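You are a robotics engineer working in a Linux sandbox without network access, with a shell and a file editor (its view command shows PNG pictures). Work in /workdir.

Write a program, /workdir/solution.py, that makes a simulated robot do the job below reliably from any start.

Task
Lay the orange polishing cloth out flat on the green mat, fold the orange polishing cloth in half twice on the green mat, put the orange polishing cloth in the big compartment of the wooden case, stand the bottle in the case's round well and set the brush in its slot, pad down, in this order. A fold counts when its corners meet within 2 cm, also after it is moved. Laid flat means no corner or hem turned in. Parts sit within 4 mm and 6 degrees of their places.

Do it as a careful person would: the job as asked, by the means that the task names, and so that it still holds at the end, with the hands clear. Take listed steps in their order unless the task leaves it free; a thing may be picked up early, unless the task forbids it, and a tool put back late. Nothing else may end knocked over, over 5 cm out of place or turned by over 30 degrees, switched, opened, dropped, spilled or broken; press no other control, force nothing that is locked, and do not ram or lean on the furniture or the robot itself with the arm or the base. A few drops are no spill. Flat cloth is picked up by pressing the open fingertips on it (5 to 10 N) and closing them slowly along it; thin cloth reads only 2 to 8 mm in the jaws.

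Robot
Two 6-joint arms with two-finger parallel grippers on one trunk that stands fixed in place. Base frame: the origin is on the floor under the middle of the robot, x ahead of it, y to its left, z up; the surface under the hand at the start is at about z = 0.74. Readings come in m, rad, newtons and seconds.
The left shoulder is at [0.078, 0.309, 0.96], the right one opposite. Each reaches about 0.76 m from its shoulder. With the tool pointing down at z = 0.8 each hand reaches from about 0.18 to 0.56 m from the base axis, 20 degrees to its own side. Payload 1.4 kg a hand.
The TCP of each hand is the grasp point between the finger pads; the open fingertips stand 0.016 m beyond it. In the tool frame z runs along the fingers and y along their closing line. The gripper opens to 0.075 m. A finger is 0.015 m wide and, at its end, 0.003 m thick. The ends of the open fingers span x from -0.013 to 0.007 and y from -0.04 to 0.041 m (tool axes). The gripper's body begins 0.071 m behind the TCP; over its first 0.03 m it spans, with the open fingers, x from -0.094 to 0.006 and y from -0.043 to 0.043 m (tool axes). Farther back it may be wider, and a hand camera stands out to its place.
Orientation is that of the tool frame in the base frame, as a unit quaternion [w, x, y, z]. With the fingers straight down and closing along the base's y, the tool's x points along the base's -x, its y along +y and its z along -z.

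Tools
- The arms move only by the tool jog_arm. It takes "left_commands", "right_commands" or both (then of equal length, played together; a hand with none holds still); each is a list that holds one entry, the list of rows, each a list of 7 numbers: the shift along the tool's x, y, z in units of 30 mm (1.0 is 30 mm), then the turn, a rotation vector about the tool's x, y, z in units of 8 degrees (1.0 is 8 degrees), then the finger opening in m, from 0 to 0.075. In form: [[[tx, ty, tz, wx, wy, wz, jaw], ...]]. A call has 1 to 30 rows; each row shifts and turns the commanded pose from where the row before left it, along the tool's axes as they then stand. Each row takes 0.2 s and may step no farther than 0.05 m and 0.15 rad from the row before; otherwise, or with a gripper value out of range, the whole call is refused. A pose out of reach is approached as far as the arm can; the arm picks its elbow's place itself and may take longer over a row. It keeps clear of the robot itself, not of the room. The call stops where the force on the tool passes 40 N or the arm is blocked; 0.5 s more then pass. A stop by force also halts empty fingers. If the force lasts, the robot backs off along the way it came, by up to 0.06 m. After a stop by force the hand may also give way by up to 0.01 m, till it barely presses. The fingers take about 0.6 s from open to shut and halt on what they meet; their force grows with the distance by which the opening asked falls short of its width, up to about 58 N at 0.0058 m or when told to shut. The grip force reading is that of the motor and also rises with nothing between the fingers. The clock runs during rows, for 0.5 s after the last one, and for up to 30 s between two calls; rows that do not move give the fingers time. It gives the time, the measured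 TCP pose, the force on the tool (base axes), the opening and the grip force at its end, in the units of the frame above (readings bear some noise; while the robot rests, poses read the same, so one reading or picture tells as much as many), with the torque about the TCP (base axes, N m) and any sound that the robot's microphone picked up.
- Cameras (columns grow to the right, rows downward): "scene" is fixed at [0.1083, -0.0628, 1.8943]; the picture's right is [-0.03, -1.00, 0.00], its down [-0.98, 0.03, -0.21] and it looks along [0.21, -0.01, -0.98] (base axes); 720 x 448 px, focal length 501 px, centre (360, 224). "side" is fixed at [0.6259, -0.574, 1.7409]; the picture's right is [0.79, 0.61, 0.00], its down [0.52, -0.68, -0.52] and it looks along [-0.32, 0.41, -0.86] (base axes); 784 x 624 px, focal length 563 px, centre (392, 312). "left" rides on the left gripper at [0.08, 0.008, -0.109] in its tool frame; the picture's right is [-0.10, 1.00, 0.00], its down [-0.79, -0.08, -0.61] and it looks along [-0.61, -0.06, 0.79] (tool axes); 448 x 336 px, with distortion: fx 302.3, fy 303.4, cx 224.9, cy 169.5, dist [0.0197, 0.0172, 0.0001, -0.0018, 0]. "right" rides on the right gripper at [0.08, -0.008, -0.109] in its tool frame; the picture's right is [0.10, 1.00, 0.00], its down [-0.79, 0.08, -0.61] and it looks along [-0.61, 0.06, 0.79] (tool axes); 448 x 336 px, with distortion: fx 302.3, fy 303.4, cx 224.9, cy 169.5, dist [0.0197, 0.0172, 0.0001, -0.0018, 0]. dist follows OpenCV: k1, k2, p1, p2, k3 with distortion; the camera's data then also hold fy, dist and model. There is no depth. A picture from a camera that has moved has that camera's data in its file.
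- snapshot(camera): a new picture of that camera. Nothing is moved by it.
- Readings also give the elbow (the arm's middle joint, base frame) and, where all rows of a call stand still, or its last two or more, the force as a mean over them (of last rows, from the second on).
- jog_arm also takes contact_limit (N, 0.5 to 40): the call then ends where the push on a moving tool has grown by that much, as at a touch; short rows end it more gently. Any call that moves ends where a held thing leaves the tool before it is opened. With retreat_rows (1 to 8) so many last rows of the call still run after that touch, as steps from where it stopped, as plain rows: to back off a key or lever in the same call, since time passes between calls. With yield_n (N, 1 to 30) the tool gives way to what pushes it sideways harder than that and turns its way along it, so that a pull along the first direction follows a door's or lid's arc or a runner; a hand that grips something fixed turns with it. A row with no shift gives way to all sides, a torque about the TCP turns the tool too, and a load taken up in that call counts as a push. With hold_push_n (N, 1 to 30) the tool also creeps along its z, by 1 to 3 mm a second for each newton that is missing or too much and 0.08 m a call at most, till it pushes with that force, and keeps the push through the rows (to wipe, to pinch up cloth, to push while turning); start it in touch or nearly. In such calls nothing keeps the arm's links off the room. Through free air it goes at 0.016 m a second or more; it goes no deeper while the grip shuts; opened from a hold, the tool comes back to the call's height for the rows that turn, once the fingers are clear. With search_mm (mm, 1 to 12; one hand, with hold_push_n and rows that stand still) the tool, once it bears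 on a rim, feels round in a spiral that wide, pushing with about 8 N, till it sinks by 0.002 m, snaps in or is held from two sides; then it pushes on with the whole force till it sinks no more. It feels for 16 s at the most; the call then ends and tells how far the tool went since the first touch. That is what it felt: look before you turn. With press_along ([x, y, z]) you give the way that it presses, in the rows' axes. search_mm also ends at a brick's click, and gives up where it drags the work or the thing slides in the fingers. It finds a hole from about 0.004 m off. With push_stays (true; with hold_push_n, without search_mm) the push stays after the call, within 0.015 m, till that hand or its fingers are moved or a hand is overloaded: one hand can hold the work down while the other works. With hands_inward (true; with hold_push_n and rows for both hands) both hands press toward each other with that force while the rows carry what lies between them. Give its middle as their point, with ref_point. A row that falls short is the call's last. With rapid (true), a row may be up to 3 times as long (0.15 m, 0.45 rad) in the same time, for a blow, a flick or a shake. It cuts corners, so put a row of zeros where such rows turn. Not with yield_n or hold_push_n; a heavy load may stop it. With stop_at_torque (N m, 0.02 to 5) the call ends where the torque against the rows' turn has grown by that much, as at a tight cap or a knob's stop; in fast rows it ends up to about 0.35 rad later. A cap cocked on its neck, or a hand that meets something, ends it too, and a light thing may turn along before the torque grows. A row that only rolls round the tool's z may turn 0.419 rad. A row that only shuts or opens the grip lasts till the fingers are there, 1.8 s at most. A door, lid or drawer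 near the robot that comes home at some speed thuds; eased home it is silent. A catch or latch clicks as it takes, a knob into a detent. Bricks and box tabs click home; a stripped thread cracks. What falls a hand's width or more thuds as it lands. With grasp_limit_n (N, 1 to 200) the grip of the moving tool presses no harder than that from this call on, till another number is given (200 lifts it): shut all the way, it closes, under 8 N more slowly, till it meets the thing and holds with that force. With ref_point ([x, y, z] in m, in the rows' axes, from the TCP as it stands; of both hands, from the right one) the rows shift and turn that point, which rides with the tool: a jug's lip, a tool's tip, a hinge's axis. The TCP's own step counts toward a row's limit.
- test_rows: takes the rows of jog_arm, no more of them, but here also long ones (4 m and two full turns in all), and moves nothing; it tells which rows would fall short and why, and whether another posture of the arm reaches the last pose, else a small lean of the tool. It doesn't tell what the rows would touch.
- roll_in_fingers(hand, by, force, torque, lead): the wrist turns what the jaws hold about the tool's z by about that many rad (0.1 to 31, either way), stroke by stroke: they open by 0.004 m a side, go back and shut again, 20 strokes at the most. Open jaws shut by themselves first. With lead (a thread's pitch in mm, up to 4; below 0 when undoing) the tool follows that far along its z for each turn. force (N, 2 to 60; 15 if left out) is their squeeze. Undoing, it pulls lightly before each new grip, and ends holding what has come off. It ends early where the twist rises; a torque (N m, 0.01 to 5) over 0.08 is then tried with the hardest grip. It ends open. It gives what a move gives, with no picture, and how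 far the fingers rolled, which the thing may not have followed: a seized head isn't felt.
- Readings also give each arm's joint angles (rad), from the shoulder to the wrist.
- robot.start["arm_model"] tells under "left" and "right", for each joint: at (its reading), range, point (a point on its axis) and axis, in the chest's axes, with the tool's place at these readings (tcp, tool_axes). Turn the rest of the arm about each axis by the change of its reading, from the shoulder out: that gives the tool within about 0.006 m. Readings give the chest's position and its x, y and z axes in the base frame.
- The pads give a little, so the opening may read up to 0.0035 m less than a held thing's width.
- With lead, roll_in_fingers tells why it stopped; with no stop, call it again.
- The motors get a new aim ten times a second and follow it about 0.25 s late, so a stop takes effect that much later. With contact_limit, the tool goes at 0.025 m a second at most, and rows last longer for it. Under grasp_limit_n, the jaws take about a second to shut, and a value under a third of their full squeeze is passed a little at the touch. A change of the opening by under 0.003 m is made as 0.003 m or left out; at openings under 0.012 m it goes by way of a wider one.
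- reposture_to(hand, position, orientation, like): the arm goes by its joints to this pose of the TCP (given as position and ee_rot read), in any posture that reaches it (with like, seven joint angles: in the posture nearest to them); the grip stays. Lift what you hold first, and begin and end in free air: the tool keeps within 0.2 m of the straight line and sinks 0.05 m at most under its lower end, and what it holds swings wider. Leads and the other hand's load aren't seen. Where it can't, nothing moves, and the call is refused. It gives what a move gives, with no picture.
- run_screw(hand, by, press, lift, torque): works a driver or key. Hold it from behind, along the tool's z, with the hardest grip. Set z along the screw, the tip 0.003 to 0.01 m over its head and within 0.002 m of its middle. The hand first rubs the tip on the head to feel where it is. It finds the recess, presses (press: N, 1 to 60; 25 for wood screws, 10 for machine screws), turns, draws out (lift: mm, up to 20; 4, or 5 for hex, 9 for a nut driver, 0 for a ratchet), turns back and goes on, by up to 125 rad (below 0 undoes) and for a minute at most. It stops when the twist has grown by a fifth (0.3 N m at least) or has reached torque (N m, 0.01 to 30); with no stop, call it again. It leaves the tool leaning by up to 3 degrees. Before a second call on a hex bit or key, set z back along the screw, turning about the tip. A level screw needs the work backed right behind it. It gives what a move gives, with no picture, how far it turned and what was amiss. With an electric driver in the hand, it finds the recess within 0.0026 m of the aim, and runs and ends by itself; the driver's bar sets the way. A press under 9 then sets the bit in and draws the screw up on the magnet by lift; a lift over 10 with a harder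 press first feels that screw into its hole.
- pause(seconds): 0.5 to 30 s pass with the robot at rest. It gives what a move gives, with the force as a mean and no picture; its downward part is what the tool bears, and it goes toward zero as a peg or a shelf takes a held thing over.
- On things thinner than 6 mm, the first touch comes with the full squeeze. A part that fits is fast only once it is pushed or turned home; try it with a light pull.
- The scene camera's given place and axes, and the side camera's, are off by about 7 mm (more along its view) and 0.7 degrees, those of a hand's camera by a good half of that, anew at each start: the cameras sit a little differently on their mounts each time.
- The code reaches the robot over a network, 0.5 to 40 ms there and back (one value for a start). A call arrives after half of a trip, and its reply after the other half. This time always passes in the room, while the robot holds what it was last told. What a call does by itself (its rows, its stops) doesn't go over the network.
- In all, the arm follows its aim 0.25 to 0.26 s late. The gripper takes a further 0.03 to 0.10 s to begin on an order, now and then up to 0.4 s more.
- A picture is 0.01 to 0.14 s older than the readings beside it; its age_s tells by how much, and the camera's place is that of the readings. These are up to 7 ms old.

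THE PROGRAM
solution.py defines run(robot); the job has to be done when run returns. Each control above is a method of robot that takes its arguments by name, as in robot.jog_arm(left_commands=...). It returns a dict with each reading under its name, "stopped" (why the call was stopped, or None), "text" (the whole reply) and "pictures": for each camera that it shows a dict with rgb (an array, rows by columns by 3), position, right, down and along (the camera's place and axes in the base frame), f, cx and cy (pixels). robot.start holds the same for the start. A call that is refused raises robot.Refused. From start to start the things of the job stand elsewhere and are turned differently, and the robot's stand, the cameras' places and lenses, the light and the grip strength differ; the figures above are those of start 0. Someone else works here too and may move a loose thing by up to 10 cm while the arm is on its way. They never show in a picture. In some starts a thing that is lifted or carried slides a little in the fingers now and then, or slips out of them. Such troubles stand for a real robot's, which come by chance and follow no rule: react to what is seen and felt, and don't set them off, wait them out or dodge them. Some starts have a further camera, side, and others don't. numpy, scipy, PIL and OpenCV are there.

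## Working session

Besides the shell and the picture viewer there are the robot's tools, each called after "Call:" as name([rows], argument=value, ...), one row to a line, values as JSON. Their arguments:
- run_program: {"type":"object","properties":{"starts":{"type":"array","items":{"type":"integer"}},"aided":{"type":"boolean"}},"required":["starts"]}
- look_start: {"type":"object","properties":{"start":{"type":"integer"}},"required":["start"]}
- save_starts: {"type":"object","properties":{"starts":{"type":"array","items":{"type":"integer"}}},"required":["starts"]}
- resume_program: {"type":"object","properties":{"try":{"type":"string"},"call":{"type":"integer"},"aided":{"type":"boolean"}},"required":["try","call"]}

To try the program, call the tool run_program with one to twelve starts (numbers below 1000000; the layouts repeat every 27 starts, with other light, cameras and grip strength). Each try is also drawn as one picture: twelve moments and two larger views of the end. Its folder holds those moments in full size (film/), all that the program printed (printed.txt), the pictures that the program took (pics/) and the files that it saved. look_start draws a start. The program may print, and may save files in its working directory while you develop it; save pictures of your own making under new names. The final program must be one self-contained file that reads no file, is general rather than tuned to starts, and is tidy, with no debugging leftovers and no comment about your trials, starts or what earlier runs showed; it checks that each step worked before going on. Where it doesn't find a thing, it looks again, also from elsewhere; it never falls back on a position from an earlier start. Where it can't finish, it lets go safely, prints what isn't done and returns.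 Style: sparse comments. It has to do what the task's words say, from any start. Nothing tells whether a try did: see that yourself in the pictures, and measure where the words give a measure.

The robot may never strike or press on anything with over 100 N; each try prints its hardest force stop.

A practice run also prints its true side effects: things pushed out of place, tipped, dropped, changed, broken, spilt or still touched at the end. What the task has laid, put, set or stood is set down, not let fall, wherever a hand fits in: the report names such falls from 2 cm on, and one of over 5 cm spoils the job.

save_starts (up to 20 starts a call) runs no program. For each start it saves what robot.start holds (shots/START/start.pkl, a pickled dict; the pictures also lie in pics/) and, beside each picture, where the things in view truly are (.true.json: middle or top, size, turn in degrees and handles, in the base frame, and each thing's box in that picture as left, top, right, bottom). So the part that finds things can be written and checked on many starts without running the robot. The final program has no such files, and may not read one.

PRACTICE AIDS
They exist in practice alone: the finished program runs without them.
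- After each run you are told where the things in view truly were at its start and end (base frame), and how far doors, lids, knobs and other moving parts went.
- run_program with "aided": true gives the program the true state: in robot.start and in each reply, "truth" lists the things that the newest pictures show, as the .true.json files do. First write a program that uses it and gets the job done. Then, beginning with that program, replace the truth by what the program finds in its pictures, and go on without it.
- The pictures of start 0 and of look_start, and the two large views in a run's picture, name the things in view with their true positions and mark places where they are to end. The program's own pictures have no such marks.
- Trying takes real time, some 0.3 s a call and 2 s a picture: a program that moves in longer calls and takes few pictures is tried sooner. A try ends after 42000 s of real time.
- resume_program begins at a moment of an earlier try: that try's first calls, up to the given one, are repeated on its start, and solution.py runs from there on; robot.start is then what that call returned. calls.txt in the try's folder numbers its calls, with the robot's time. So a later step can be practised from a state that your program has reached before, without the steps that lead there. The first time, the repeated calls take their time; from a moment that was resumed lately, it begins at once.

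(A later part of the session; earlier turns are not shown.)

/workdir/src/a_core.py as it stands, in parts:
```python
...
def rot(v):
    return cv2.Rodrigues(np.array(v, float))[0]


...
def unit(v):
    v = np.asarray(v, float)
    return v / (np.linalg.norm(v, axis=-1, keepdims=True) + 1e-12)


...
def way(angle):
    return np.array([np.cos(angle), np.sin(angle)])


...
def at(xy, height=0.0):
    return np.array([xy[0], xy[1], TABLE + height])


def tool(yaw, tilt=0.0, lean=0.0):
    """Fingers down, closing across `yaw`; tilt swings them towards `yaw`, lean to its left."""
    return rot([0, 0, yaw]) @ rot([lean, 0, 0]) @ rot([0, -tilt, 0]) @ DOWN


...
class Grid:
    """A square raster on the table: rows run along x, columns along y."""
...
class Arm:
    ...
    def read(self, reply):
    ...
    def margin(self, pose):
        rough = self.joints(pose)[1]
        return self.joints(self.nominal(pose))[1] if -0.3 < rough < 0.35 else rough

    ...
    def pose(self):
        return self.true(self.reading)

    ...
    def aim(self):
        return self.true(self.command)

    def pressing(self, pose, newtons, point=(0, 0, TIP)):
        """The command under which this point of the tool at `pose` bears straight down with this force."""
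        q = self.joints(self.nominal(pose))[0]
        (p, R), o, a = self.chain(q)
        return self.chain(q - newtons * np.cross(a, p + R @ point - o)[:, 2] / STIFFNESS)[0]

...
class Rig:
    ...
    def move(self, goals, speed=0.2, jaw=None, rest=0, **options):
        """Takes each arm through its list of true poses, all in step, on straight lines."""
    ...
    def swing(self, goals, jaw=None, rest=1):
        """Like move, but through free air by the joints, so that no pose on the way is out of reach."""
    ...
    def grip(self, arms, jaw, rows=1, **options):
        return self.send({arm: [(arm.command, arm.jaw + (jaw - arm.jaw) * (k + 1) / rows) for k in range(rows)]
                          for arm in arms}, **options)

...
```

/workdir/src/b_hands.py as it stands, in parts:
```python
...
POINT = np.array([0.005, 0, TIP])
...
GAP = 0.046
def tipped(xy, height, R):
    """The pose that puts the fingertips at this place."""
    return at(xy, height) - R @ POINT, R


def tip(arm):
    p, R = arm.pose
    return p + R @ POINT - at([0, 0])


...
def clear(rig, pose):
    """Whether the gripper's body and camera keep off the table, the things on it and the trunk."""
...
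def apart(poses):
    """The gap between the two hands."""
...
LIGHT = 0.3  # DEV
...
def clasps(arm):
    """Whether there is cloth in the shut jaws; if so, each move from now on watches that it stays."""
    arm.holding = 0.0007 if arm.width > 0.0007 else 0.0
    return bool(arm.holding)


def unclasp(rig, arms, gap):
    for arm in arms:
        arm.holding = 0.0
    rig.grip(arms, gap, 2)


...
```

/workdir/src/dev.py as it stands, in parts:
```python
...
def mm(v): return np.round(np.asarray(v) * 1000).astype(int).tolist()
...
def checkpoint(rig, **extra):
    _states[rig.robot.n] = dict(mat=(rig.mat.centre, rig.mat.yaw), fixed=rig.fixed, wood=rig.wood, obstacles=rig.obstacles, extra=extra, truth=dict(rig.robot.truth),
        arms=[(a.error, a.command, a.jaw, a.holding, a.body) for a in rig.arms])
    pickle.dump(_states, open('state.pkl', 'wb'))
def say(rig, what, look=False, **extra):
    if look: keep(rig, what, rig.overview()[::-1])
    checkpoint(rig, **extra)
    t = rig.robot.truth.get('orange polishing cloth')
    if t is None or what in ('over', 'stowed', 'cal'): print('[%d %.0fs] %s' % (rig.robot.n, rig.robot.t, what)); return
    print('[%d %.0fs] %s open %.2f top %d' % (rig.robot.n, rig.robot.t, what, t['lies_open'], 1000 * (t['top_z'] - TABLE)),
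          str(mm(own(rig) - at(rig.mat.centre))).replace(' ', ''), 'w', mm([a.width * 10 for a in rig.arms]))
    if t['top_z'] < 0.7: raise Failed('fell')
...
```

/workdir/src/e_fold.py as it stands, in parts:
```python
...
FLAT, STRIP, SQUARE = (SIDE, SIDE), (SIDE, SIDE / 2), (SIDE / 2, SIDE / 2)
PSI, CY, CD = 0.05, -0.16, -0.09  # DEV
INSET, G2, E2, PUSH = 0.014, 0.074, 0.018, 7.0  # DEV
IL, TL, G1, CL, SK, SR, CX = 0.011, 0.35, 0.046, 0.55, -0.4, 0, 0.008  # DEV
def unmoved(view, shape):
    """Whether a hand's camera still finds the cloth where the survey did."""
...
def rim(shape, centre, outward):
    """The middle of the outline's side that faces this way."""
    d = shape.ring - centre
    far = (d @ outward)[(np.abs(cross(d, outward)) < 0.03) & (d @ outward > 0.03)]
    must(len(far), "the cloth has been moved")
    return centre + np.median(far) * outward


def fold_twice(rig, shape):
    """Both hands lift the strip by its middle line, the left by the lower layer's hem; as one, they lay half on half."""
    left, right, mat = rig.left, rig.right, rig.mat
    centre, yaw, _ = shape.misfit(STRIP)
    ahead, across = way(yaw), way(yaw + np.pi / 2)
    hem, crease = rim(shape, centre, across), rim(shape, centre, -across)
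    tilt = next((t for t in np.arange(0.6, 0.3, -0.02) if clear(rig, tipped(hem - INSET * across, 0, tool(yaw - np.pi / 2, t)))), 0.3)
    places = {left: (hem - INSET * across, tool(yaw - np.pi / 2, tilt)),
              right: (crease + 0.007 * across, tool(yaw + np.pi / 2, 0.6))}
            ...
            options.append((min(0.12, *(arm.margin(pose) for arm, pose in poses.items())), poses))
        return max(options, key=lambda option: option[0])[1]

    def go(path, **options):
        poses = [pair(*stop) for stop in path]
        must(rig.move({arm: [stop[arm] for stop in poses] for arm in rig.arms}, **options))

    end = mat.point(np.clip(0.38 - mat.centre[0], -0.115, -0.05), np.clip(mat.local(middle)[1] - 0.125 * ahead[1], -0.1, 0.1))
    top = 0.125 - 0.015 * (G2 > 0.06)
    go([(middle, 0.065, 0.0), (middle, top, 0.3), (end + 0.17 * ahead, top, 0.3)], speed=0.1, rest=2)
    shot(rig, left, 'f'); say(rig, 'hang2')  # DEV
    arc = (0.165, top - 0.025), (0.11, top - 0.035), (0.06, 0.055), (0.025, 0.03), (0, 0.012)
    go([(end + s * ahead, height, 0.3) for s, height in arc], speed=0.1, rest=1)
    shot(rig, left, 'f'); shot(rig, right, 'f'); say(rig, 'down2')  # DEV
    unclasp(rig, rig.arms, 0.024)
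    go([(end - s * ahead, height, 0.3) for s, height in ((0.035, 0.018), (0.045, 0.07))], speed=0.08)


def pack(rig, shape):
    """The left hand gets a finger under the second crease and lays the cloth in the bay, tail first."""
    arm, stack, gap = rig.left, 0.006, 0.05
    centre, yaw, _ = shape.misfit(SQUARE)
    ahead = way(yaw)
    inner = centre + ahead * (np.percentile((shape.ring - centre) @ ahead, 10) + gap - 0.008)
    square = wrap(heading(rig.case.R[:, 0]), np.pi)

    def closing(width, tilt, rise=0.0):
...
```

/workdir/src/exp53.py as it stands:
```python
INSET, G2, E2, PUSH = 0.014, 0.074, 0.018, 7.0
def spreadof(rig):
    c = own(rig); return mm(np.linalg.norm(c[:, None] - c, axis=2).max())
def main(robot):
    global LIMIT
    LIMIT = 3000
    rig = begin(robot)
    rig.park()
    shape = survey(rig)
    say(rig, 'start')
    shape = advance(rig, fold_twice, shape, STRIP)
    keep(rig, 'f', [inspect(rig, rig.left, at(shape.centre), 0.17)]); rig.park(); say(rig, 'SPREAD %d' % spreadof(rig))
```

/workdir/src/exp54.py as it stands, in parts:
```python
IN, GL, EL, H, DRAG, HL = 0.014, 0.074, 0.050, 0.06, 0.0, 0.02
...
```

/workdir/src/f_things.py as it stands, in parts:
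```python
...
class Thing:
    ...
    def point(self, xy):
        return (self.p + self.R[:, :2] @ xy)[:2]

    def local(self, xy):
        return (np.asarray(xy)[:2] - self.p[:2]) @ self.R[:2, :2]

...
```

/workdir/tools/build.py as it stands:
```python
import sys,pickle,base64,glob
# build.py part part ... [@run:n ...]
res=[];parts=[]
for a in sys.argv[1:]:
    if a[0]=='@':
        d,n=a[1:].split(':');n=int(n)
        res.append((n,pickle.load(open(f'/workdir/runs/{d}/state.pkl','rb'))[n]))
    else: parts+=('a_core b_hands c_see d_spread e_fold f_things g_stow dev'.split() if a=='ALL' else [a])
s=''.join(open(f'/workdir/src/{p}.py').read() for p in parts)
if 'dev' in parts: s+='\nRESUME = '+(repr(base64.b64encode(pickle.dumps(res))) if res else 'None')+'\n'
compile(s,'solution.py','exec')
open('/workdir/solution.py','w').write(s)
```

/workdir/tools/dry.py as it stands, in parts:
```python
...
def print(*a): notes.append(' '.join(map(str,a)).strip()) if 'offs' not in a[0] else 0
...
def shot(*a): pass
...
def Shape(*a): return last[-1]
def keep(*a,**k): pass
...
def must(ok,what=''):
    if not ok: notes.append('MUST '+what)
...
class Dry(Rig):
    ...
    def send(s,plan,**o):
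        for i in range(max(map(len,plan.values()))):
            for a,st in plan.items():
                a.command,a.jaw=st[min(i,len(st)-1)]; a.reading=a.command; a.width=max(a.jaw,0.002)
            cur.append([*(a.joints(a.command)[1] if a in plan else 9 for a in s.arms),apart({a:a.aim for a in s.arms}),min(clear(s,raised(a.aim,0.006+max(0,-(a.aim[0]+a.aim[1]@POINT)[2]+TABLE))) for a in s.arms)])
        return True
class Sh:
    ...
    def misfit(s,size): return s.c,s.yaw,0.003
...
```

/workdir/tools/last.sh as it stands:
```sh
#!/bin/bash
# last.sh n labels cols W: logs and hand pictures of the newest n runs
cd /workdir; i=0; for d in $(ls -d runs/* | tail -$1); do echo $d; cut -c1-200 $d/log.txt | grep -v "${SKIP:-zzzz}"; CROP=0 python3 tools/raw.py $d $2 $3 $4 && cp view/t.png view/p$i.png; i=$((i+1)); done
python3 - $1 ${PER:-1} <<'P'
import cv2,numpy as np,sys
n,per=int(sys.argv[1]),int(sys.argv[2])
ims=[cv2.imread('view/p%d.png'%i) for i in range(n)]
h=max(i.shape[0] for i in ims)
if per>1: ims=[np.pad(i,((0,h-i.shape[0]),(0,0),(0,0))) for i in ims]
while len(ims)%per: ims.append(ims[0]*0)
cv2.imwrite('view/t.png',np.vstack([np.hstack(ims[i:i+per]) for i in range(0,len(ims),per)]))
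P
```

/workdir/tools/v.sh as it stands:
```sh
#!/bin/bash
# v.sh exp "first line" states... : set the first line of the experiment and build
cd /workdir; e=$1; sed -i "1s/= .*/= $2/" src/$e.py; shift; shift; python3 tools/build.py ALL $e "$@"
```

Call:
resume_program(try="089_start8", call=172, aided=true)

```text
start 8: the program ran to its end; ended at 326 s after 21 calls; force stops 0; side effects: care cloth is still touched; picture: runs/095_start8/film.png
truly, at the start (base frame, m): orange polishing cloth middle [0.462, -0.385, 0.754], its own corners [[0.44, -0.281, 0.741], [0.469, -0.356, 0.741], [0.56, -0.476, 0.741], [0.374, -0.395, 0.741]], 35% lying open; green mat top [0.425, -0.055, 0.74], turned -90.0 degrees; big compartment of the wooden case top [0.385, 0.298, 0.75], turned -90.0 degrees; cleaner bottle middle [0.453, 0.543, 0.789], turned -13.0 degrees; record brush middle [0.349, 0.432, 0.76], turned -81.0 degrees; cleaning job tray middle [0.385, 0.31, 0.747], turned -90.0 degrees; wooden case middle [0.385, 0.268, 0.758], turned -90.0 degrees
truly, at the end (base frame, m): orange polishing cloth middle [0.438, -0.083, 0.818], its own corners [[0.449, -0.037, 0.751], [0.444, -0.038, 0.762], [0.459, -0.022, 0.769], [0.46, -0.036, 0.754]], 10% lying open; green mat top [0.425, -0.055, 0.74], turned -90.0 degrees; big compartment of the wooden case top [0.385, 0.298, 0.75], turned -90.0 degrees; cleaner bottle middle [0.453, 0.543, 0.789], turned -13.0 degrees; record brush middle [0.349, 0.432, 0.76], turned -81.0 degrees; wooden case middle [0.385, 0.268, 0.758], turned -90.0 degrees; cleaning job tray middle [0.385, 0.31, 0.747], turned -90.0 degrees
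truly, parts that move: channel one fader slides from 0 (shut) to 70 (open) mm: 0 at the start, 0 to 0 on the way, 0 at the end; channel two fader slides from 0 (shut) to 70 (open) mm: 8 at the start, 8 to 8 on the way, 8 at the end; channel three fader slides from 0 (shut) to 70 (open) mm: 4 at the start, 4 to 4 on the way, 4 at the end; channel four fader slides from 0 (shut) to 70 (open) mm: 0 at the start, 0 to 0 on the way, 0 at the end; channel five fader slides from 0 (shut) to 70 (open) mm: 8 at the start, 8 to 8 on the way, 8 at the end
```

Call:
resume_program(try="077_start0", call=120, aided=true)

```text
start 0: the program ran to its end; ended at 225 s after 21 calls; force stops 0; side effects: care cloth is still touched; picture: runs/096_start0/film.png
truly, at the start (base frame, m): orange polishing cloth middle [0.447, -0.444, 0.756], its own corners [[0.411, -0.342, 0.741], [0.452, -0.416, 0.741], [0.53, -0.51, 0.741], [0.487, -0.414, 0.741]], 26% lying open; green mat top [0.475, -0.155, 0.74], turned -90.0 degrees; big compartment of the wooden case top [0.435, 0.198, 0.75], turned -90.0 degrees; cleaner bottle middle [0.5, 0.435, 0.789], turned -43.0 degrees; record brush middle [0.399, 0.332, 0.76], turned -81.0 degrees; cleaning job tray middle [0.435, 0.21, 0.747], turned -90.0 degrees; wooden case middle [0.435, 0.168, 0.758], turned -90.0 degrees
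truly, at the end (base frame, m): orange polishing cloth middle [0.475, -0.093, 0.816], its own corners [[0.484, -0.05, 0.75], [0.483, -0.049, 0.753], [0.485, -0.038, 0.764], [0.473, -0.055, 0.762]], 10% lying open; green mat top [0.475, -0.155, 0.74], turned -90.0 degrees; big compartment of the wooden case top [0.435, 0.198, 0.75], turned -90.0 degrees; cleaner bottle middle [0.5, 0.435, 0.789], turned -43.0 degrees; record brush middle [0.399, 0.332, 0.76], turned -81.0 degrees; wooden case middle [0.435, 0.168, 0.758], turned -90.0 degrees; cleaning job tray middle [0.435, 0.21, 0.747], turned -90.0 degrees
truly, parts that move: channel one fader slides from 0 (shut) to 70 (open) mm: 0 at the start, 0 to 0 on the way, 0 at the end
```

```bash
cd /workdir && SKIP='unmoved\|tool\|extents' tools/last.sh 3 f 6 300
```

```text
runs/094_start11
corners [[-128, 58, 1], [-133, 51, 1], [117, 71, 2], [124, 67, 9]]
  [173] begun    [[11,-3],[11,-2],[-12,-5],[-12,-3]] w [493, 19]
  [176] eased    [[11,-3],[10,-1],[-15,-5],[-16,-5]] w [749, 19]
  [178] lift     [[15,-7],[14,-6],[-19,-11],[-21,-10]] w [749, 19]
  [180] lift     [[23,-14],[23,-12],[-29,-18],[-31,-18]] w [749, 19]
  [182] shut     [[45,-4],[42,-2],[-37,-16],[-39,-14]] w [29, 19]
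  [184] hang     [[129,-17],[138,-5],[-105,-25],[-89,-13]] w [29, 19]
[184 288s] hang open 0.09 top 145 [[29,60,28],[-5,47,17],[-1,52,6],[6,52,10]] w [29, 19]
runs/095_start8
corners [[-132, 55, 1], [-126, 57, 4], [125, 67, 1], [122, 69, 1]]
  [182] begun    [[14,1],[12,-1],[-14,-4],[-12,-2]] w [502, 22]
  [185] eased    [[14,0],[12,-2],[-19,-4],[-16,-1]] w [750, 22]
  [187] lift     [[19,-5],[18,-7],[-23,-10],[-21,-7]] w [750, 22]
  [189] lift     [[31,-13],[30,-15],[-40,-17],[-37,-14]] w [750, 22]
  [191] shut     [[59,-1],[49,-6],[-39,-17],[-37,-15]] w [31, 22]
  [193] hang     [[139,-11],[129,-14],[-108,-8],[-103,-24]] w [31, 22]
[193 326s] hang open 0.10 top 148 [[23,18,11],[19,17,22],[33,33,29],[35,19,14]] w [31, 22]
runs/096_start0
corners [[-133, 45, 1], [-125, 49, 7], [120, 68, 1], [122, 69, 9]]
  [130] begun    [[13,-3],[13,-5],[-10,-10],[-10,-10]] w [490, 23]
  [133] eased    [[11,-2],[10,-5],[-15,-8],[-17,-8]] w [749, 23]
  [135] lift     [[15,-6],[15,-9],[-19,-13],[-22,-14]] w [749, 23]
  [137] lift     [[25,-10],[24,-12],[-29,-20],[-32,-21]] w [749, 23]
  [139] shut     [[55,9],[54,2],[-43,-14],[-47,-13]] w [30, 23]
  [141] hang     [[141,-2],[122,-11],[-113,-24],[-113,-14]] w [30, 23]
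[141 225s] hang open 0.10 top 146 [[9,105,10],[8,106,13],[10,117,24],[-2,100,22]] w [30, 23]
```

View /workdir/view/t.png

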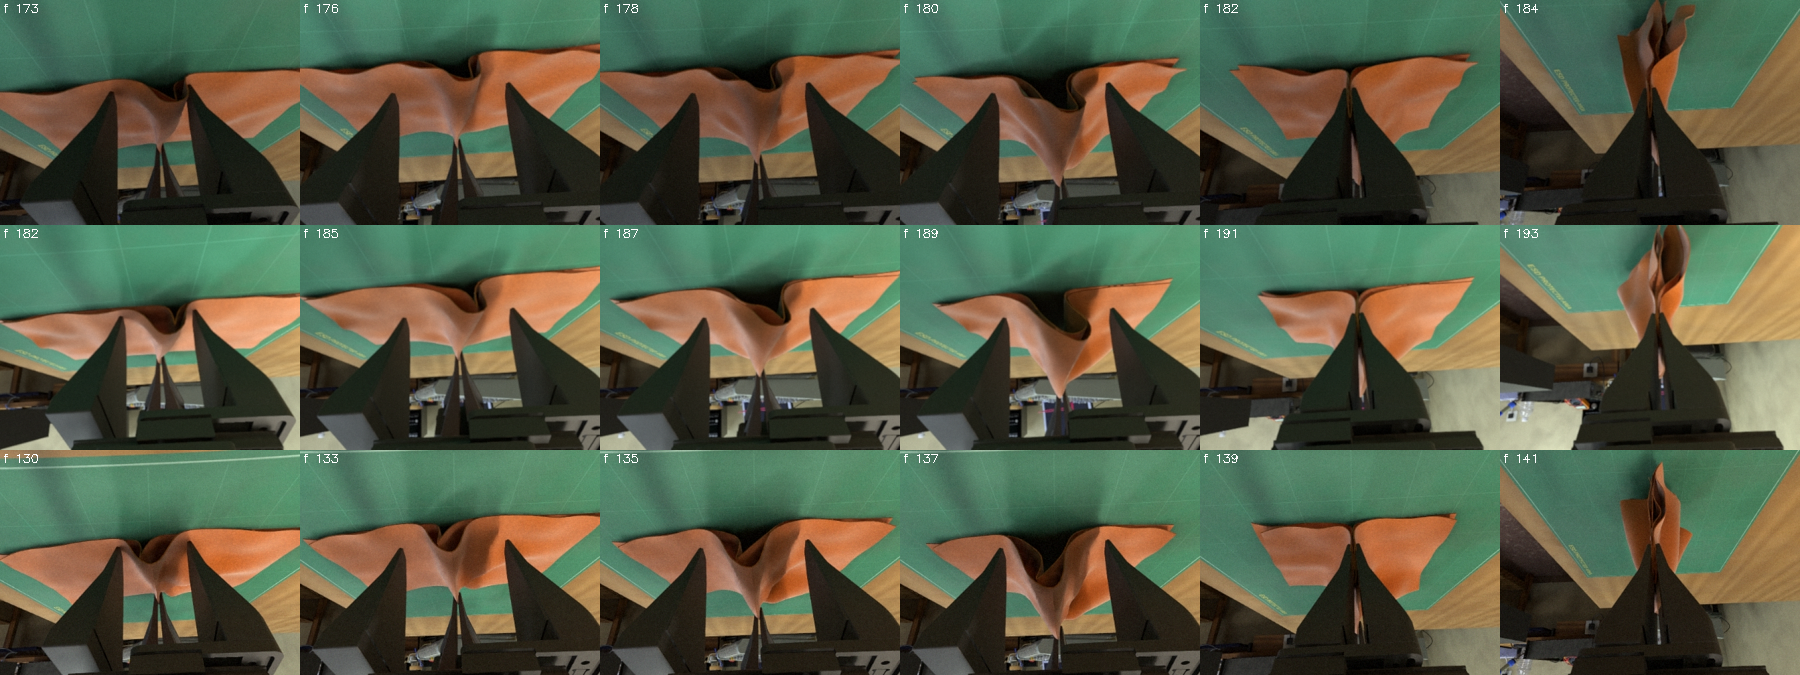

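```bash
cd /workdir && grep -n "BAY\|FLOOR\|RIM" src/f_things.py | head; python3 - <<'P'
s=open('src/e_fold.py').read()
a=s.index("def fold_twice");b=s.index("def pack")
s=s[:a]+'''def raise_ridge(rig, hem, crease, yaw):
    """Gets both layers of the strip's middle line into both hands. A pinch at the hems would leave the lower layer
    behind, so the left hand only starts an arch there, and shuts on it once the right one has drawn it up."""
    left, right = rig.arms
    places = {left: (hem, left.aim[1]), right: (crease, right.aim[1])}

    def bear(*steps):
        must(rig.send({arm: [(arm.pressing(tipped(xy, 0, R), push), jaw) for push, jaw in own]
                       for (arm, (xy, R)), own in zip(places.items(), steps)}))

    c0 = own(rig); order = np.lexsort((c0[:, 2], c0[:, 0] > hem[0]))  # DEV
    def look(s): shot(rig, left, 'f'); checkpoint(rig); print('  [%d] %-8s' % (rig.robot.n, s), str(mm((own(rig) - c0)[order, :2])).replace(' ', ''), 'w', mm([left.width * 10, right.width * 10]), [mm(tip(a) - [*xy, 0]) for a, (xy, R) in places.items()])  # DEV
    must(rig.move({arm: [tipped(xy, h, R) for h in (0.03, 0.012)] for arm, (xy, R) in places.items()}, speed=0.12))
    bear([(push, GL) for push in (0, 3, 6, 9)], [(push, GAP) for push in (0, 2, 5, 7)])
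    bear([(9, jaw) for jaw in np.linspace(GL, EL, 7)[1:]],
         [(7, jaw) for jaw in np.linspace(GAP, 0.014, 7)[1:]] + [(LIGHT, jaw) for jaw in (0.014, 0.014, 0.014, 0.007, 0)])
    look('begun')  # DEV
    rig.move({arm: tipped(xy, HL, R) for arm, (xy, R) in places.items()}, speed=0.08)
    must(clasps(right), "the pinch missed the cloth")
    if GUIDE != EL:  # DEV
        rig.grip([left], GUIDE, 3)  # DEV
    must(rig.move({right: tipped(crease, H, places[right][1]), left: tipped(hem + FOLLOW * unit(crease - hem), HL, places[left][1])}, speed=0.08))
    look('lift')  # DEV
    rig.grip([left], 0, int(GUIDE / 0.0075))
    look('shut')  # DEV
    must(clasps(left), "the left hand missed the arch")


def fold_twice(rig, shape):
    """Both hands lift the strip by its middle line and, as one, lay half on half."""
    left, right, mat = rig.left, rig.right, rig.mat
    centre, yaw, _ = shape.misfit(STRIP)
    ahead, across = way(yaw), way(yaw + np.pi / 2)
    hem, crease = rim(shape, centre, across) - INSET * across, rim(shape, centre, -across) + 0.007 * across
    tilt = next((t for t in np.arange(0.6, 0.3, -0.02) if clear(rig, tipped(hem, 0, tool(yaw - np.pi / 2, t)))), 0.3)
    places = {left: (hem, tool(yaw - np.pi / 2, tilt)), right: (crease, tool(yaw + np.pi / 2, 0.6))}
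    must(all(arm.margin(tipped(xy, 0, R)) > 0.02 for arm, (xy, R) in places.items()), "the cloth is out of reach")
    left.jaw, right.jaw = GL, GAP
    must(rig.swing({arm: tipped(xy, 0.04, R) for arm, (xy, R) in places.items()}))
    view = rig.look(left)
    keep(rig, 'f', [view])  # DEV
    must(unmoved(view, shape), "the cloth has been moved")
    hem = rim(Shape([view], Grid(hem, 0.06, 0.0005)), centre, across) - INSET * across
    raise_ridge(rig, hem, crease, yaw)
    middle = (tip(left) + tip(right)) / 2
    level = rot(SLOPE * np.r_[ahead, 0])
    holds = {arm: (level @ (tip(arm) - middle), rot(turn * np.r_[ahead, 0]) @ arm.pose[1]) for arm, turn in ((left, TURNL), (right, TURNR))}

    def pair(xy, height, least):
        options = []
        for lean in np.arange(least, 0.75, 0.05):
            T = rot(-lean * np.r_[across, 0])
            poses = {arm: (at(xy, height) + T @ (p - R @ POINT), T @ R) for arm, (p, R) in holds.items()}
            options.append((min(0.12, *(arm.margin(pose) for arm, pose in poses.items())), poses))
        return max(options, key=lambda option: option[0])[1]

    def go(path, **options):
        poses = [pair(*stop) for stop in path]
        must(rig.move({arm: [stop[arm] for stop in poses] for arm in rig.arms}, **options))

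    end = mat.point(np.clip(0.38 - mat.centre[0], -0.115, -0.05), np.clip(mat.local(middle)[1] - 0.125 * ahead[1], -0.1, 0.1))
    top = 0.12
    go([(middle, 0.07, 0.0), (middle, top, 0.3), (end + 0.17 * ahead, top, 0.3)], speed=0.1, rest=2)
    shot(rig, left, 'f'); say(rig, 'hang2')  # DEV
    arc = (0.165, top - 0.025), (0.11, top - 0.035), (0.06, 0.057), (0.025, 0.034), (0, 0.02)
    go([(end + s * ahead, height, 0.3) for s, height in arc], speed=0.1, rest=1)
    shot(rig, left, 'f'); say(rig, 'down2')  # DEV
    unclasp(rig, rig.arms, 0.024)
    go([(end - s * ahead, height, 0.3) for s, height in ((0.035, 0.024), (0.045, 0.07))], speed=0.08)


'''+s[b:]
s=s.replace("INSET, G2, E2, PUSH = 0.014, 0.074, 0.018, 7.0  # DEV","INSET, PUSH = 0.014, 7.0\nGL, EL, GUIDE, H, HL, FOLLOW, SLOPE, TURNL, TURNR = 0.074, 0.05, 0.05, 0.06, 0.02, 0.006, 0.25, 0.15, 0.1  # DEV")
open('src/e_fold.py','w').write(s)
s=open('src/exp53.py').read()
s="GL, EL, GUIDE, H, HL, FOLLOW, SLOPE, TURNL, TURNR = 0\n"+s.split('\n',1)[1]
open('src/exp53.py','w').write(s)
P
tools/v.sh exp53 "0.074, 0.05, 0.04, 0.06, 0.02, 0.006, 0.25, 0.15, 0.1" $(cat tools/strip.txt)
```

```text
5:TRAY, FLOOR, FRAME, RIM = 0.005, 0.010, 0.0205, 0.031
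6:WELL, SLOT, BAY = np.array([0.0555, -0.0855]), np.array([-0.0275, -0.0855]), np.array([0.0, 0.03])
101:        bay, floor = (segments(frame((0.083, 0.083), z, BAY)) for z in (RIM, FLOOR))
102:        top, foot = (segments(frame((0.091, 0.121), z)) for z in (RIM, TRAY))
103:        small = frame((0.083, 0.0275), RIM, (0, WELL[1])), frame((0.049, 0.016), FRAME, SLOT), circle(0.0177, RIM, WELL)
109:    name, handle, gap, mouth = "bottle", 0.058, OPEN, RIM
164:    if norm(local - WELL) < 0.006 or (np.abs(local - SLOT) < 0.006).all() or (np.abs(local - BAY) < 0.075).all():
165:        return FLOOR
```

Call:
resume_program(try="088_start11", call=163, aided=true)

```text
start 11: the program ran to its end; ended at 316 s after 29 calls; force stops 0; side effects: none; picture: runs/097_start11/film.png
truly, at the start (base frame, m): orange polishing cloth middle [0.415, -0.523, 0.706], its own corners [[0.407, -0.431, 0.752], [0.432, -0.469, 0.741], [0.438, -0.526, 0.598], [0.376, -0.551, 0.62]], 15% lying open; green mat top [0.475, -0.105, 0.74], turned -90.0 degrees; big compartment of the wooden case top [0.435, 0.248, 0.75], turned -90.0 degrees; cleaner bottle middle [0.444, 0.488, 0.789], turned -121.0 degrees; record brush middle [0.399, 0.382, 0.76], turned -81.0 degrees; cleaning job tray middle [0.435, 0.26, 0.747], turned -90.0 degrees; wooden case middle [0.435, 0.218, 0.758], turned -90.0 degrees
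truly, at the end (base frame, m): orange polishing cloth middle [0.406, -0.104, 0.745], its own corners [[0.453, -0.031, 0.754], [0.451, -0.041, 0.741], [0.473, -0.054, 0.741], [0.449, -0.029, 0.744]], 28% lying open; green mat top [0.475, -0.105, 0.74], turned -90.0 degrees; big compartment of the wooden case top [0.435, 0.248, 0.75], turned -90.0 degrees; cleaner bottle middle [0.444, 0.488, 0.789], turned -121.0 degrees; record brush middle [0.399, 0.382, 0.76], turned -81.0 degrees; cleaning job tray middle [0.435, 0.26, 0.747], turned -90.0 degrees; wooden case middle [0.435, 0.218, 0.758], turned -90.0 degrees; channel one fader middle [0.434, -0.747, 0.789], slid to 0.0 (shut 0.0, open 0.07); channel two fader middle [0.431, -0.778, 0.789], slid to 0.008 (shut 0.0, open 0.07)
truly, parts that move: channel one fader slides from 0 (shut) to 70 (open) mm: 0 at the start, 0 to 0 on the way, 0 at the end; channel two fader slides from 0 (shut) to 70 (open) mm: 8 at the start, 8 to 8 on the way, 8 at the end; channel three fader slides from 0 (shut) to 70 (open) mm: 4 at the start, 4 to 4 on the way, 4 at the end
```

Call:
resume_program(try="089_start8", call=172, aided=true)

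```text
start 8: the program ran to its end; ended at 332 s after 18 calls; force stops 0; side effects: none; picture: runs/098_start8/film.png
truly, at the start (base frame, m): orange polishing cloth middle [0.462, -0.385, 0.754], its own corners [[0.44, -0.281, 0.741], [0.469, -0.356, 0.741], [0.56, -0.476, 0.741], [0.374, -0.395, 0.741]], 35% lying open; green mat top [0.425, -0.055, 0.74], turned -90.0 degrees; big compartment of the wooden case top [0.385, 0.298, 0.75], turned -90.0 degrees; cleaner bottle middle [0.453, 0.543, 0.789], turned -13.0 degrees; record brush middle [0.349, 0.432, 0.76], turned -81.0 degrees; cleaning job tray middle [0.385, 0.31, 0.747], turned -90.0 degrees; wooden case middle [0.385, 0.268, 0.758], turned -90.0 degrees
truly, at the end (base frame, m): orange polishing cloth middle [0.44, -0.074, 0.743], its own corners [[0.319, -0.023, 0.741], [0.323, -0.023, 0.744], [0.549, -0.009, 0.741], [0.547, -0.006, 0.741]], 47% lying open; green mat top [0.425, -0.055, 0.74], turned -90.0 degrees; big compartment of the wooden case top [0.385, 0.298, 0.75], turned -90.0 degrees; cleaner bottle middle [0.453, 0.543, 0.789], turned -13.0 degrees; record brush middle [0.349, 0.432, 0.76], turned -81.0 degrees; cleaning job tray middle [0.385, 0.31, 0.747], turned -90.0 degrees; wooden case middle [0.385, 0.268, 0.758], turned -90.0 degrees; channel one fader middle [0.384, -0.697, 0.789], slid to 0.0 (shut 0.0, open 0.07); channel two fader middle [0.381, -0.728, 0.789], slid to 0.008 (shut 0.0, open 0.07); channel three fader middle [0.366, -0.755, 0.789], slid to 0.004 (shut 0.0, open 0.07); channel four fader middle [0.351, -0.781, 0.789], slid to 0.0 (shut 0.0, open 0.07); channel five fader middle [0.347, -0.812, 0.789], slid to 0.008 (shut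 0.0, open 0.07)
truly, parts that move: channel one fader slides from 0 (shut) to 70 (open) mm: 0 at the start, 0 to 0 on the way, 0 at the end; channel two fader slides from 0 (shut) to 70 (open) mm: 8 at the start, 8 to 8 on the way, 8 at the end; channel three fader slides from 0 (shut) to 70 (open) mm: 4 at the start, 4 to 4 on the way, 4 at the end; channel four fader slides from 0 (shut) to 70 (open) mm: 0 at the start, 0 to 0 on the way, 0 at the end; channel five fader slides from 0 (shut) to 70 (open) mm: 8 at the start, 8 to 8 on the way, 8 at the end
```

Call:
resume_program(try="077_start0", call=120, aided=true)

```text
start 0: the program ran to its end; ended at 234 s after 29 calls; force stops 0; side effects: none; picture: runs/099_start0/film.png
truly, at the start (base frame, m): orange polishing cloth middle [0.447, -0.444, 0.756], its own corners [[0.411, -0.342, 0.741], [0.452, -0.416, 0.741], [0.53, -0.51, 0.741], [0.487, -0.414, 0.741]], 26% lying open; green mat top [0.475, -0.155, 0.74], turned -90.0 degrees; big compartment of the wooden case top [0.435, 0.198, 0.75], turned -90.0 degrees; cleaner bottle middle [0.5, 0.435, 0.789], turned -43.0 degrees; record brush middle [0.399, 0.332, 0.76], turned -81.0 degrees; cleaning job tray middle [0.435, 0.21, 0.747], turned -90.0 degrees; wooden case middle [0.435, 0.168, 0.758], turned -90.0 degrees
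truly, at the end (base frame, m): orange polishing cloth middle [0.428, -0.099, 0.744], its own corners [[0.49, -0.043, 0.744], [0.479, -0.028, 0.741], [0.477, -0.027, 0.751], [0.472, -0.038, 0.741]], 27% lying open; green mat top [0.475, -0.155, 0.74], turned -90.0 degrees; big compartment of the wooden case top [0.435, 0.198, 0.75], turned -90.0 degrees; cleaner bottle middle [0.5, 0.435, 0.789], turned -43.0 degrees; record brush middle [0.399, 0.332, 0.76], turned -81.0 degrees; cleaning job tray middle [0.435, 0.21, 0.747], turned -90.0 degrees; wooden case middle [0.435, 0.168, 0.758], turned -90.0 degrees
truly, parts that move: channel one fader slides from 0 (shut) to 70 (open) mm: 0 at the start, 0 to 0 on the way, 0 at the end
```

```bash
cd /workdir && SKIP='unmoved\|tool\|extents\|down2\|fold_twice \[' tools/last.sh 3 f 7 270
```

```text
runs/097_start11
[166 266s] start open 0.50 top 13 [[118,73,9],[-134,64,1],[-139,57,1],[111,77,2]] w [234, 234]
  [172] begun    [[12,-4],[11,-2],[-12,-4],[-13,-2]] w [496, 19] [[-1, 3, 1], [3, -1, 2]]
  [176] lift     [[23,-16],[22,-14],[-24,-19],[-27,-19]] w [403, 19] [[1, -7, 27], [-1, -2, 57]]
  [178] shut     [[35,-12],[33,-10],[-46,-11],[-50,-10]] w [32, 19] [[1, -7, 27], [-1, -2, 58]]
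[180 291s] hang2 open 0.12 top 148 [[89,64,36],[72,56,24],[72,51,9],[74,71,34]] w [32, 19]
[192 316s] SPREAD 35 open 0.28 top 21 [[-22,74,14],[-24,64,1],[-2,51,1],[-26,76,4]] w [243, 240]
runs/098_start8
[175 298s] start open 0.51 top 14 [[-116,29,1],[-110,31,4],[141,41,1],[138,43,1]] w [254, 251]
  [181] begun    [[12,4],[11,1],[-15,1],[-13,3]] w [480, 0] [[-2, 4, 0], [2, 1, 4]]
  setback fold_twice the pinch missed the cloth
[190 332s] SPREAD 230 open 0.47 top 24 [[-106,32,1],[-102,32,4],[124,46,1],[122,49,1]] w [251, 251]
runs/099_start0
[123 187s] start open 0.51 top 15 [[-132,107,1],[121,130,1],[123,131,9],[-124,111,7]] w [258, 247]
  [129] begun    [[16,2],[15,0],[-8,-5],[-9,-5]] w [486, 19] [[2, 1, 0], [1, 1, 3]]
  [133] lift     [[29,-9],[28,-11],[-25,-17],[-27,-18]] w [395, 19] [[3, -5, 20], [-2, 0, 56]]
  [135] shut     [[58,7],[53,-1],[-45,-7],[-49,-7]] w [30, 19] [[2, -5, 17], [-2, 1, 56]]
[137 213s] hang2 open 0.11 top 149 [[104,126,24],[106,138,40],[114,140,48],[94,115,32]] w [30, 19]
[149 234s] SPREAD 22 open 0.27 top 18 [[15,112,4],[4,127,1],[2,128,11],[-3,117,1]] w [239, 239]
```

View /workdir/view/t.png

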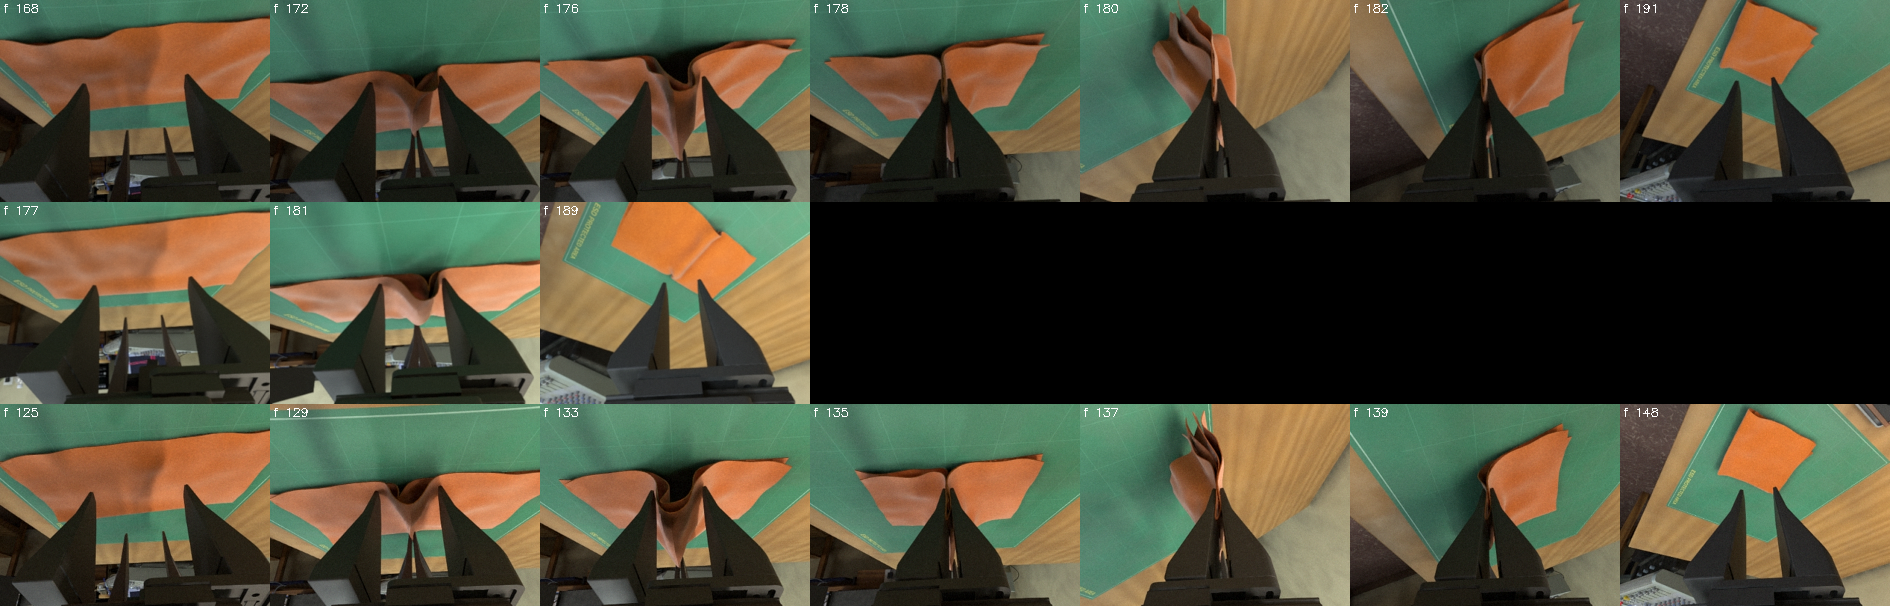

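```bash
cd /workdir && python3 - <<'P'
s=open('src/e_fold.py').read()
s=s.replace("rim(shape, centre, -across) + 0.007 * across","rim(shape, centre, -across) + 0.011 * across")
s=s.replace("rig.grip([left], 0, int(GUIDE / 0.0075))","rig.grip([left], 0, 3)")
s=s.replace("    top = 0.12\n","    top = 0.125\n")
open('src/e_fold.py','w').write(s)
P
tools/v.sh exp53 "0.046, 0.017, 0.017, 0.045, 0.006, 0.006, 0.3, 0.15, 0.1" $(cat tools/strip.txt)
```

```text
(no output)
```

Call:
resume_program(try="088_start11", call=163, aided=true)

```text
start 11: the program ran to its end; ended at 304 s after 28 calls; force stops 0; side effects: none; picture: runs/100_start11/film.png
truly, at the start (base frame, m): orange polishing cloth middle [0.415, -0.523, 0.706], its own corners [[0.407, -0.431, 0.752], [0.432, -0.469, 0.741], [0.438, -0.526, 0.598], [0.376, -0.551, 0.62]], 15% lying open; green mat top [0.475, -0.105, 0.74], turned -90.0 degrees; big compartment of the wooden case top [0.435, 0.248, 0.75], turned -90.0 degrees; cleaner bottle middle [0.444, 0.488, 0.789], turned -121.0 degrees; record brush middle [0.399, 0.382, 0.76], turned -81.0 degrees; cleaning job tray middle [0.435, 0.26, 0.747], turned -90.0 degrees; wooden case middle [0.435, 0.218, 0.758], turned -90.0 degrees
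truly, at the end (base frame, m): orange polishing cloth middle [0.423, -0.113, 0.749], its own corners [[0.478, -0.046, 0.755], [0.461, -0.042, 0.744], [0.49, -0.088, 0.741], [0.499, -0.075, 0.741]], 27% lying open; green mat top [0.475, -0.105, 0.74], turned -90.0 degrees; big compartment of the wooden case top [0.435, 0.248, 0.75], turned -90.0 degrees; cleaner bottle middle [0.444, 0.488, 0.789], turned -121.0 degrees; record brush middle [0.399, 0.382, 0.76], turned -81.0 degrees; cleaning job tray middle [0.435, 0.26, 0.747], turned -90.0 degrees; wooden case middle [0.435, 0.218, 0.758], turned -90.0 degrees; channel one fader middle [0.434, -0.747, 0.789], slid to 0.0 (shut 0.0, open 0.07); channel two fader middle [0.431, -0.778, 0.789], slid to 0.008 (shut 0.0, open 0.07)
truly, parts that move: channel one fader slides from 0 (shut) to 70 (open) mm: 0 at the start, 0 to 0 on the way, 0 at the end; channel two fader slides from 0 (shut) to 70 (open) mm: 8 at the start, 8 to 8 on the way, 8 at the end; channel three fader slides from 0 (shut) to 70 (open) mm: 4 at the start, 4 to 4 on the way, 4 at the end
```

Call:
resume_program(try="089_start8", call=172, aided=true)

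```text
start 8: the program ran to its end; ended at 354 s after 28 calls; force stops 0; side effects: none; picture: runs/101_start8/film.png
truly, at the start (base frame, m): orange polishing cloth middle [0.462, -0.385, 0.754], its own corners [[0.44, -0.281, 0.741], [0.469, -0.356, 0.741], [0.56, -0.476, 0.741], [0.374, -0.395, 0.741]], 35% lying open; green mat top [0.425, -0.055, 0.74], turned -90.0 degrees; big compartment of the wooden case top [0.385, 0.298, 0.75], turned -90.0 degrees; cleaner bottle middle [0.453, 0.543, 0.789], turned -13.0 degrees; record brush middle [0.349, 0.432, 0.76], turned -81.0 degrees; cleaning job tray middle [0.385, 0.31, 0.747], turned -90.0 degrees; wooden case middle [0.385, 0.268, 0.758], turned -90.0 degrees
truly, at the end (base frame, m): orange polishing cloth middle [0.423, -0.092, 0.748], its own corners [[0.47, -0.036, 0.743], [0.462, -0.027, 0.744], [0.475, -0.033, 0.741], [0.501, -0.055, 0.741]], 27% lying open; green mat top [0.425, -0.055, 0.74], turned -90.0 degrees; big compartment of the wooden case top [0.385, 0.298, 0.75], turned -90.0 degrees; cleaner bottle middle [0.453, 0.543, 0.789], turned -13.0 degrees; record brush middle [0.349, 0.432, 0.76], turned -81.0 degrees; cleaning job tray middle [0.385, 0.31, 0.747], turned -90.0 degrees; wooden case middle [0.385, 0.268, 0.758], turned -90.0 degrees; channel one fader middle [0.384, -0.697, 0.789], slid to 0.0 (shut 0.0, open 0.07); channel two fader middle [0.381, -0.728, 0.789], slid to 0.008 (shut 0.0, open 0.07); channel three fader middle [0.366, -0.755, 0.789], slid to 0.004 (shut 0.0, open 0.07); channel four fader middle [0.351, -0.781, 0.789], slid to 0.0 (shut 0.0, open 0.07); channel five fader middle [0.347, -0.812, 0.789], slid to 0.008 (shut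 0.0, open 0.07)
truly, parts that move: channel one fader slides from 0 (shut) to 70 (open) mm: 0 at the start, 0 to 0 on the way, 0 at the end; channel two fader slides from 0 (shut) to 70 (open) mm: 8 at the start, 8 to 8 on the way, 8 at the end; channel three fader slides from 0 (shut) to 70 (open) mm: 4 at the start, 4 to 4 on the way, 4 at the end; channel four fader slides from 0 (shut) to 70 (open) mm: 0 at the start, 0 to 0 on the way, 0 at the end; channel five fader slides from 0 (shut) to 70 (open) mm: 8 at the start, 8 to 8 on the way, 8 at the end
```

Call:
resume_program(try="077_start0", call=120, aided=true)

```text
start 0: the program ran to its end; ended at 226 s after 28 calls; force stops 0; side effects: none; picture: runs/102_start0/film.png
truly, at the start (base frame, m): orange polishing cloth middle [0.447, -0.444, 0.756], its own corners [[0.411, -0.342, 0.741], [0.452, -0.416, 0.741], [0.53, -0.51, 0.741], [0.487, -0.414, 0.741]], 26% lying open; green mat top [0.475, -0.155, 0.74], turned -90.0 degrees; big compartment of the wooden case top [0.435, 0.198, 0.75], turned -90.0 degrees; cleaner bottle middle [0.5, 0.435, 0.789], turned -43.0 degrees; record brush middle [0.399, 0.332, 0.76], turned -81.0 degrees; cleaning job tray middle [0.435, 0.21, 0.747], turned -90.0 degrees; wooden case middle [0.435, 0.168, 0.758], turned -90.0 degrees
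truly, at the end (base frame, m): orange polishing cloth middle [0.44, -0.113, 0.748], its own corners [[0.497, -0.072, 0.741], [0.514, -0.091, 0.754], [0.504, -0.055, 0.745], [0.46, -0.082, 0.741]], 26% lying open; green mat top [0.475, -0.155, 0.74], turned -90.0 degrees; big compartment of the wooden case top [0.435, 0.198, 0.75], turned -90.0 degrees; cleaner bottle middle [0.5, 0.435, 0.789], turned -43.0 degrees; record brush middle [0.399, 0.332, 0.76], turned -81.0 degrees; cleaning job tray middle [0.435, 0.21, 0.747], turned -90.0 degrees; wooden case middle [0.435, 0.168, 0.758], turned -90.0 degrees
truly, parts that move: channel one fader slides from 0 (shut) to 70 (open) mm: 0 at the start, 0 to 0 on the way, 0 at the end
```

```bash
cd /workdir && SKIP='unmoved\|tool\|extents\|down2\|fold_twice \[\|start open' tools/last.sh 3 f 7 270
```

```text
runs/100_start11
  [172] begun    [[15,0],[7,-6],[-5,-6],[-15,-1]] w [160, 19] [[-1, 3, 1], [2, -2, 3]]
  [175] lift     [[19,-11],[11,-17],[-3,-29],[-13,-23]] w [157, 19] [[1, -7, 13], [0, -3, 41]]
  [177] shut     [[33,-10],[20,-14],[-4,-29],[-16,-19]] w [19, 19] [[1, -7, 10], [0, -3, 42]]
[179 283s] hang2 open 0.10 top 146 [[105,52,31],[61,62,28],[47,44,1],[54,39,1]] w [19, 19]
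[191 304s] SPREAD 54 open 0.27 top 22 [[3,59,15],[-14,63,4],[15,17,1],[24,30,1]] w [240, 240]
runs/101_start8
  [181] begun    [[2,-16],[13,-5],[-16,-1],[-7,-4]] w [170, 19] [[-3, 3, 0], [1, 0, 4]]
  [184] lift     [[8,-29],[18,-18],[-16,-27],[-7,-32]] w [174, 19] [[2, -8, 11], [0, 0, 47]]
  [186] shut     [[9,-29],[20,-17],[-16,-28],[-7,-33]] w [19, 19] [[2, -7, 11], [-1, 0, 47]]
[188 332s] hang2 open 0.11 top 152 [[110,13,2],[83,34,38],[128,34,37],[127,0,1]] w [19, 19]
[200 354s] SPREAD 48 open 0.27 top 28 [[45,19,3],[37,28,4],[50,22,1],[76,0,1]] w [239, 239]
runs/102_start0
  [129] begun    [[11,-3],[18,-1],[-3,-9],[-10,-7]] w [160, 23] [[1, 2, 0], [1, 0, 3]]
  [132] lift     [[12,-15],[18,-11],[-2,-34],[-9,-31]] w [156, 23] [[3, -4, 8], [-2, 1, 42]]
  [134] shut     [[13,-15],[20,-12],[-1,-36],[-12,-29]] w [19, 23] [[1, -4, 3], [-2, 0, 41]]
[136 206s] hang2 open 0.11 top 145 [[53,97,1],[73,86,0],[120,115,31],[74,103,21]] w [19, 23]
[148 226s] SPREAD 56 open 0.26 top 22 [[22,83,1],[39,64,14],[29,100,5],[-15,73,1]] w [239, 239]
```

View /workdir/view/t.png

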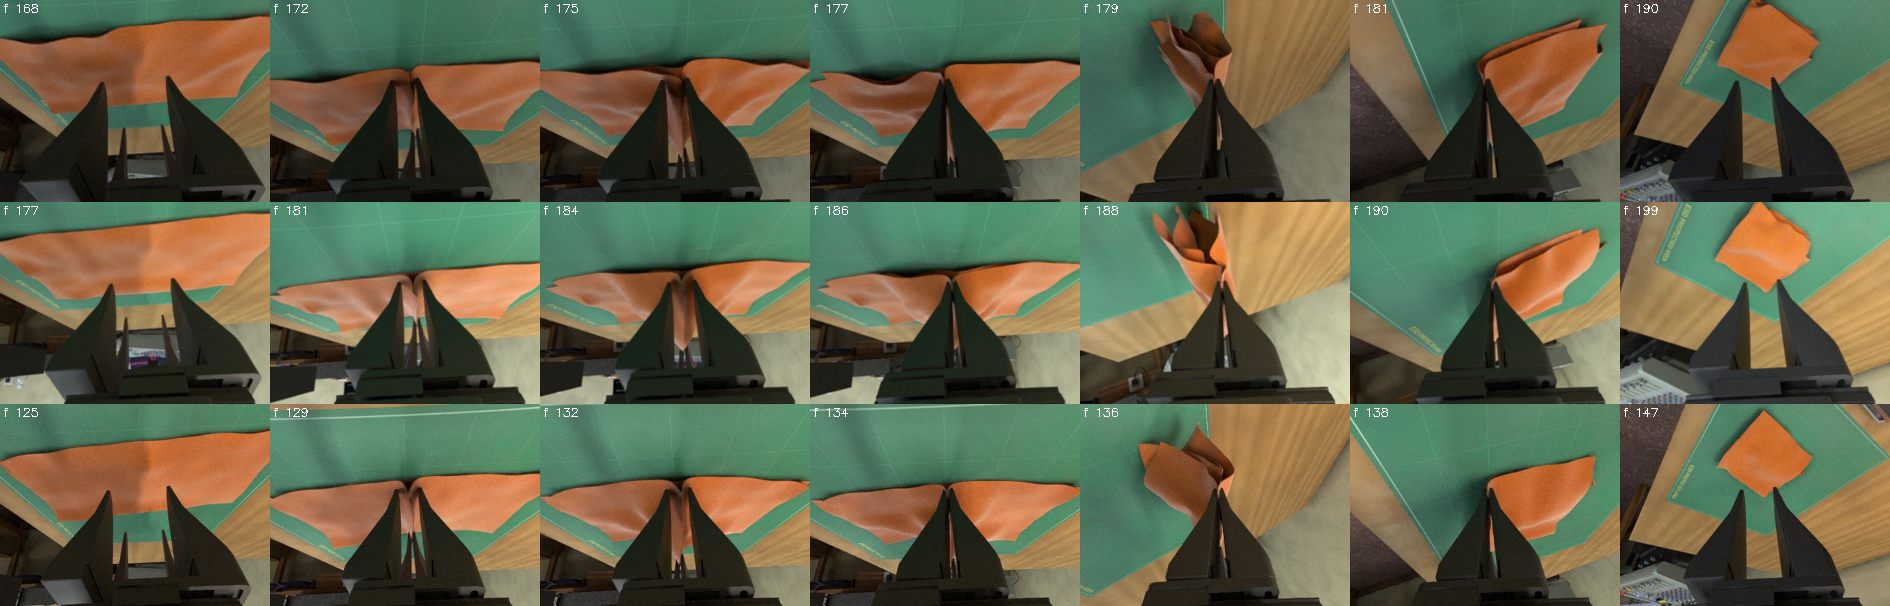

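```bash
cd /workdir && python3 - <<'P'
s=open('src/e_fold.py').read()
s=s.replace('''    must(rig.move({right: tipped(crease, H, places[right][1]), left: tipped(hem + FOLLOW * unit(crease - hem), HL, places[left][1])}, speed=0.08))
    look('lift')  # DEV
    rig.grip([left], 0, 3)''','''    must(rig.move({right: tipped(crease, H, tool(yaw + np.pi / 2, TR))}, speed=0.08))
    must(rig.move({left: tipped(crease + SPAN * unit(hem - crease), HL, tool(yaw - np.pi / 2, 0.65))}, speed=0.08))
    look('lift'); print('   apart', mm(apart({a: a.aim for a in rig.arms})))  # DEV
    rig.grip([left], 0, 10)''')
s=s.replace("HL, FOLLOW, SLOPE, TURNL, TURNR = 0.074, 0.05, 0.05, 0.06, 0.02, 0.006,","HL, SPAN, TR, SLOPE, TURNL, TURNR = 0.074, 0.05, 0.05, 0.06, 0.02, 0.06, 0.7,")
open('src/e_fold.py','w').write(s)
P
sed -i '1s/FOLLOW/SPAN, TR/' src/exp53.py
tools/v.sh exp53 "0.074, 0.05, 0.075, 0.06, 0.035, 0.06, 0.7, 0.3, 0.1, 0.1" $(cat tools/strip.txt)
```

```text
(no output)
```

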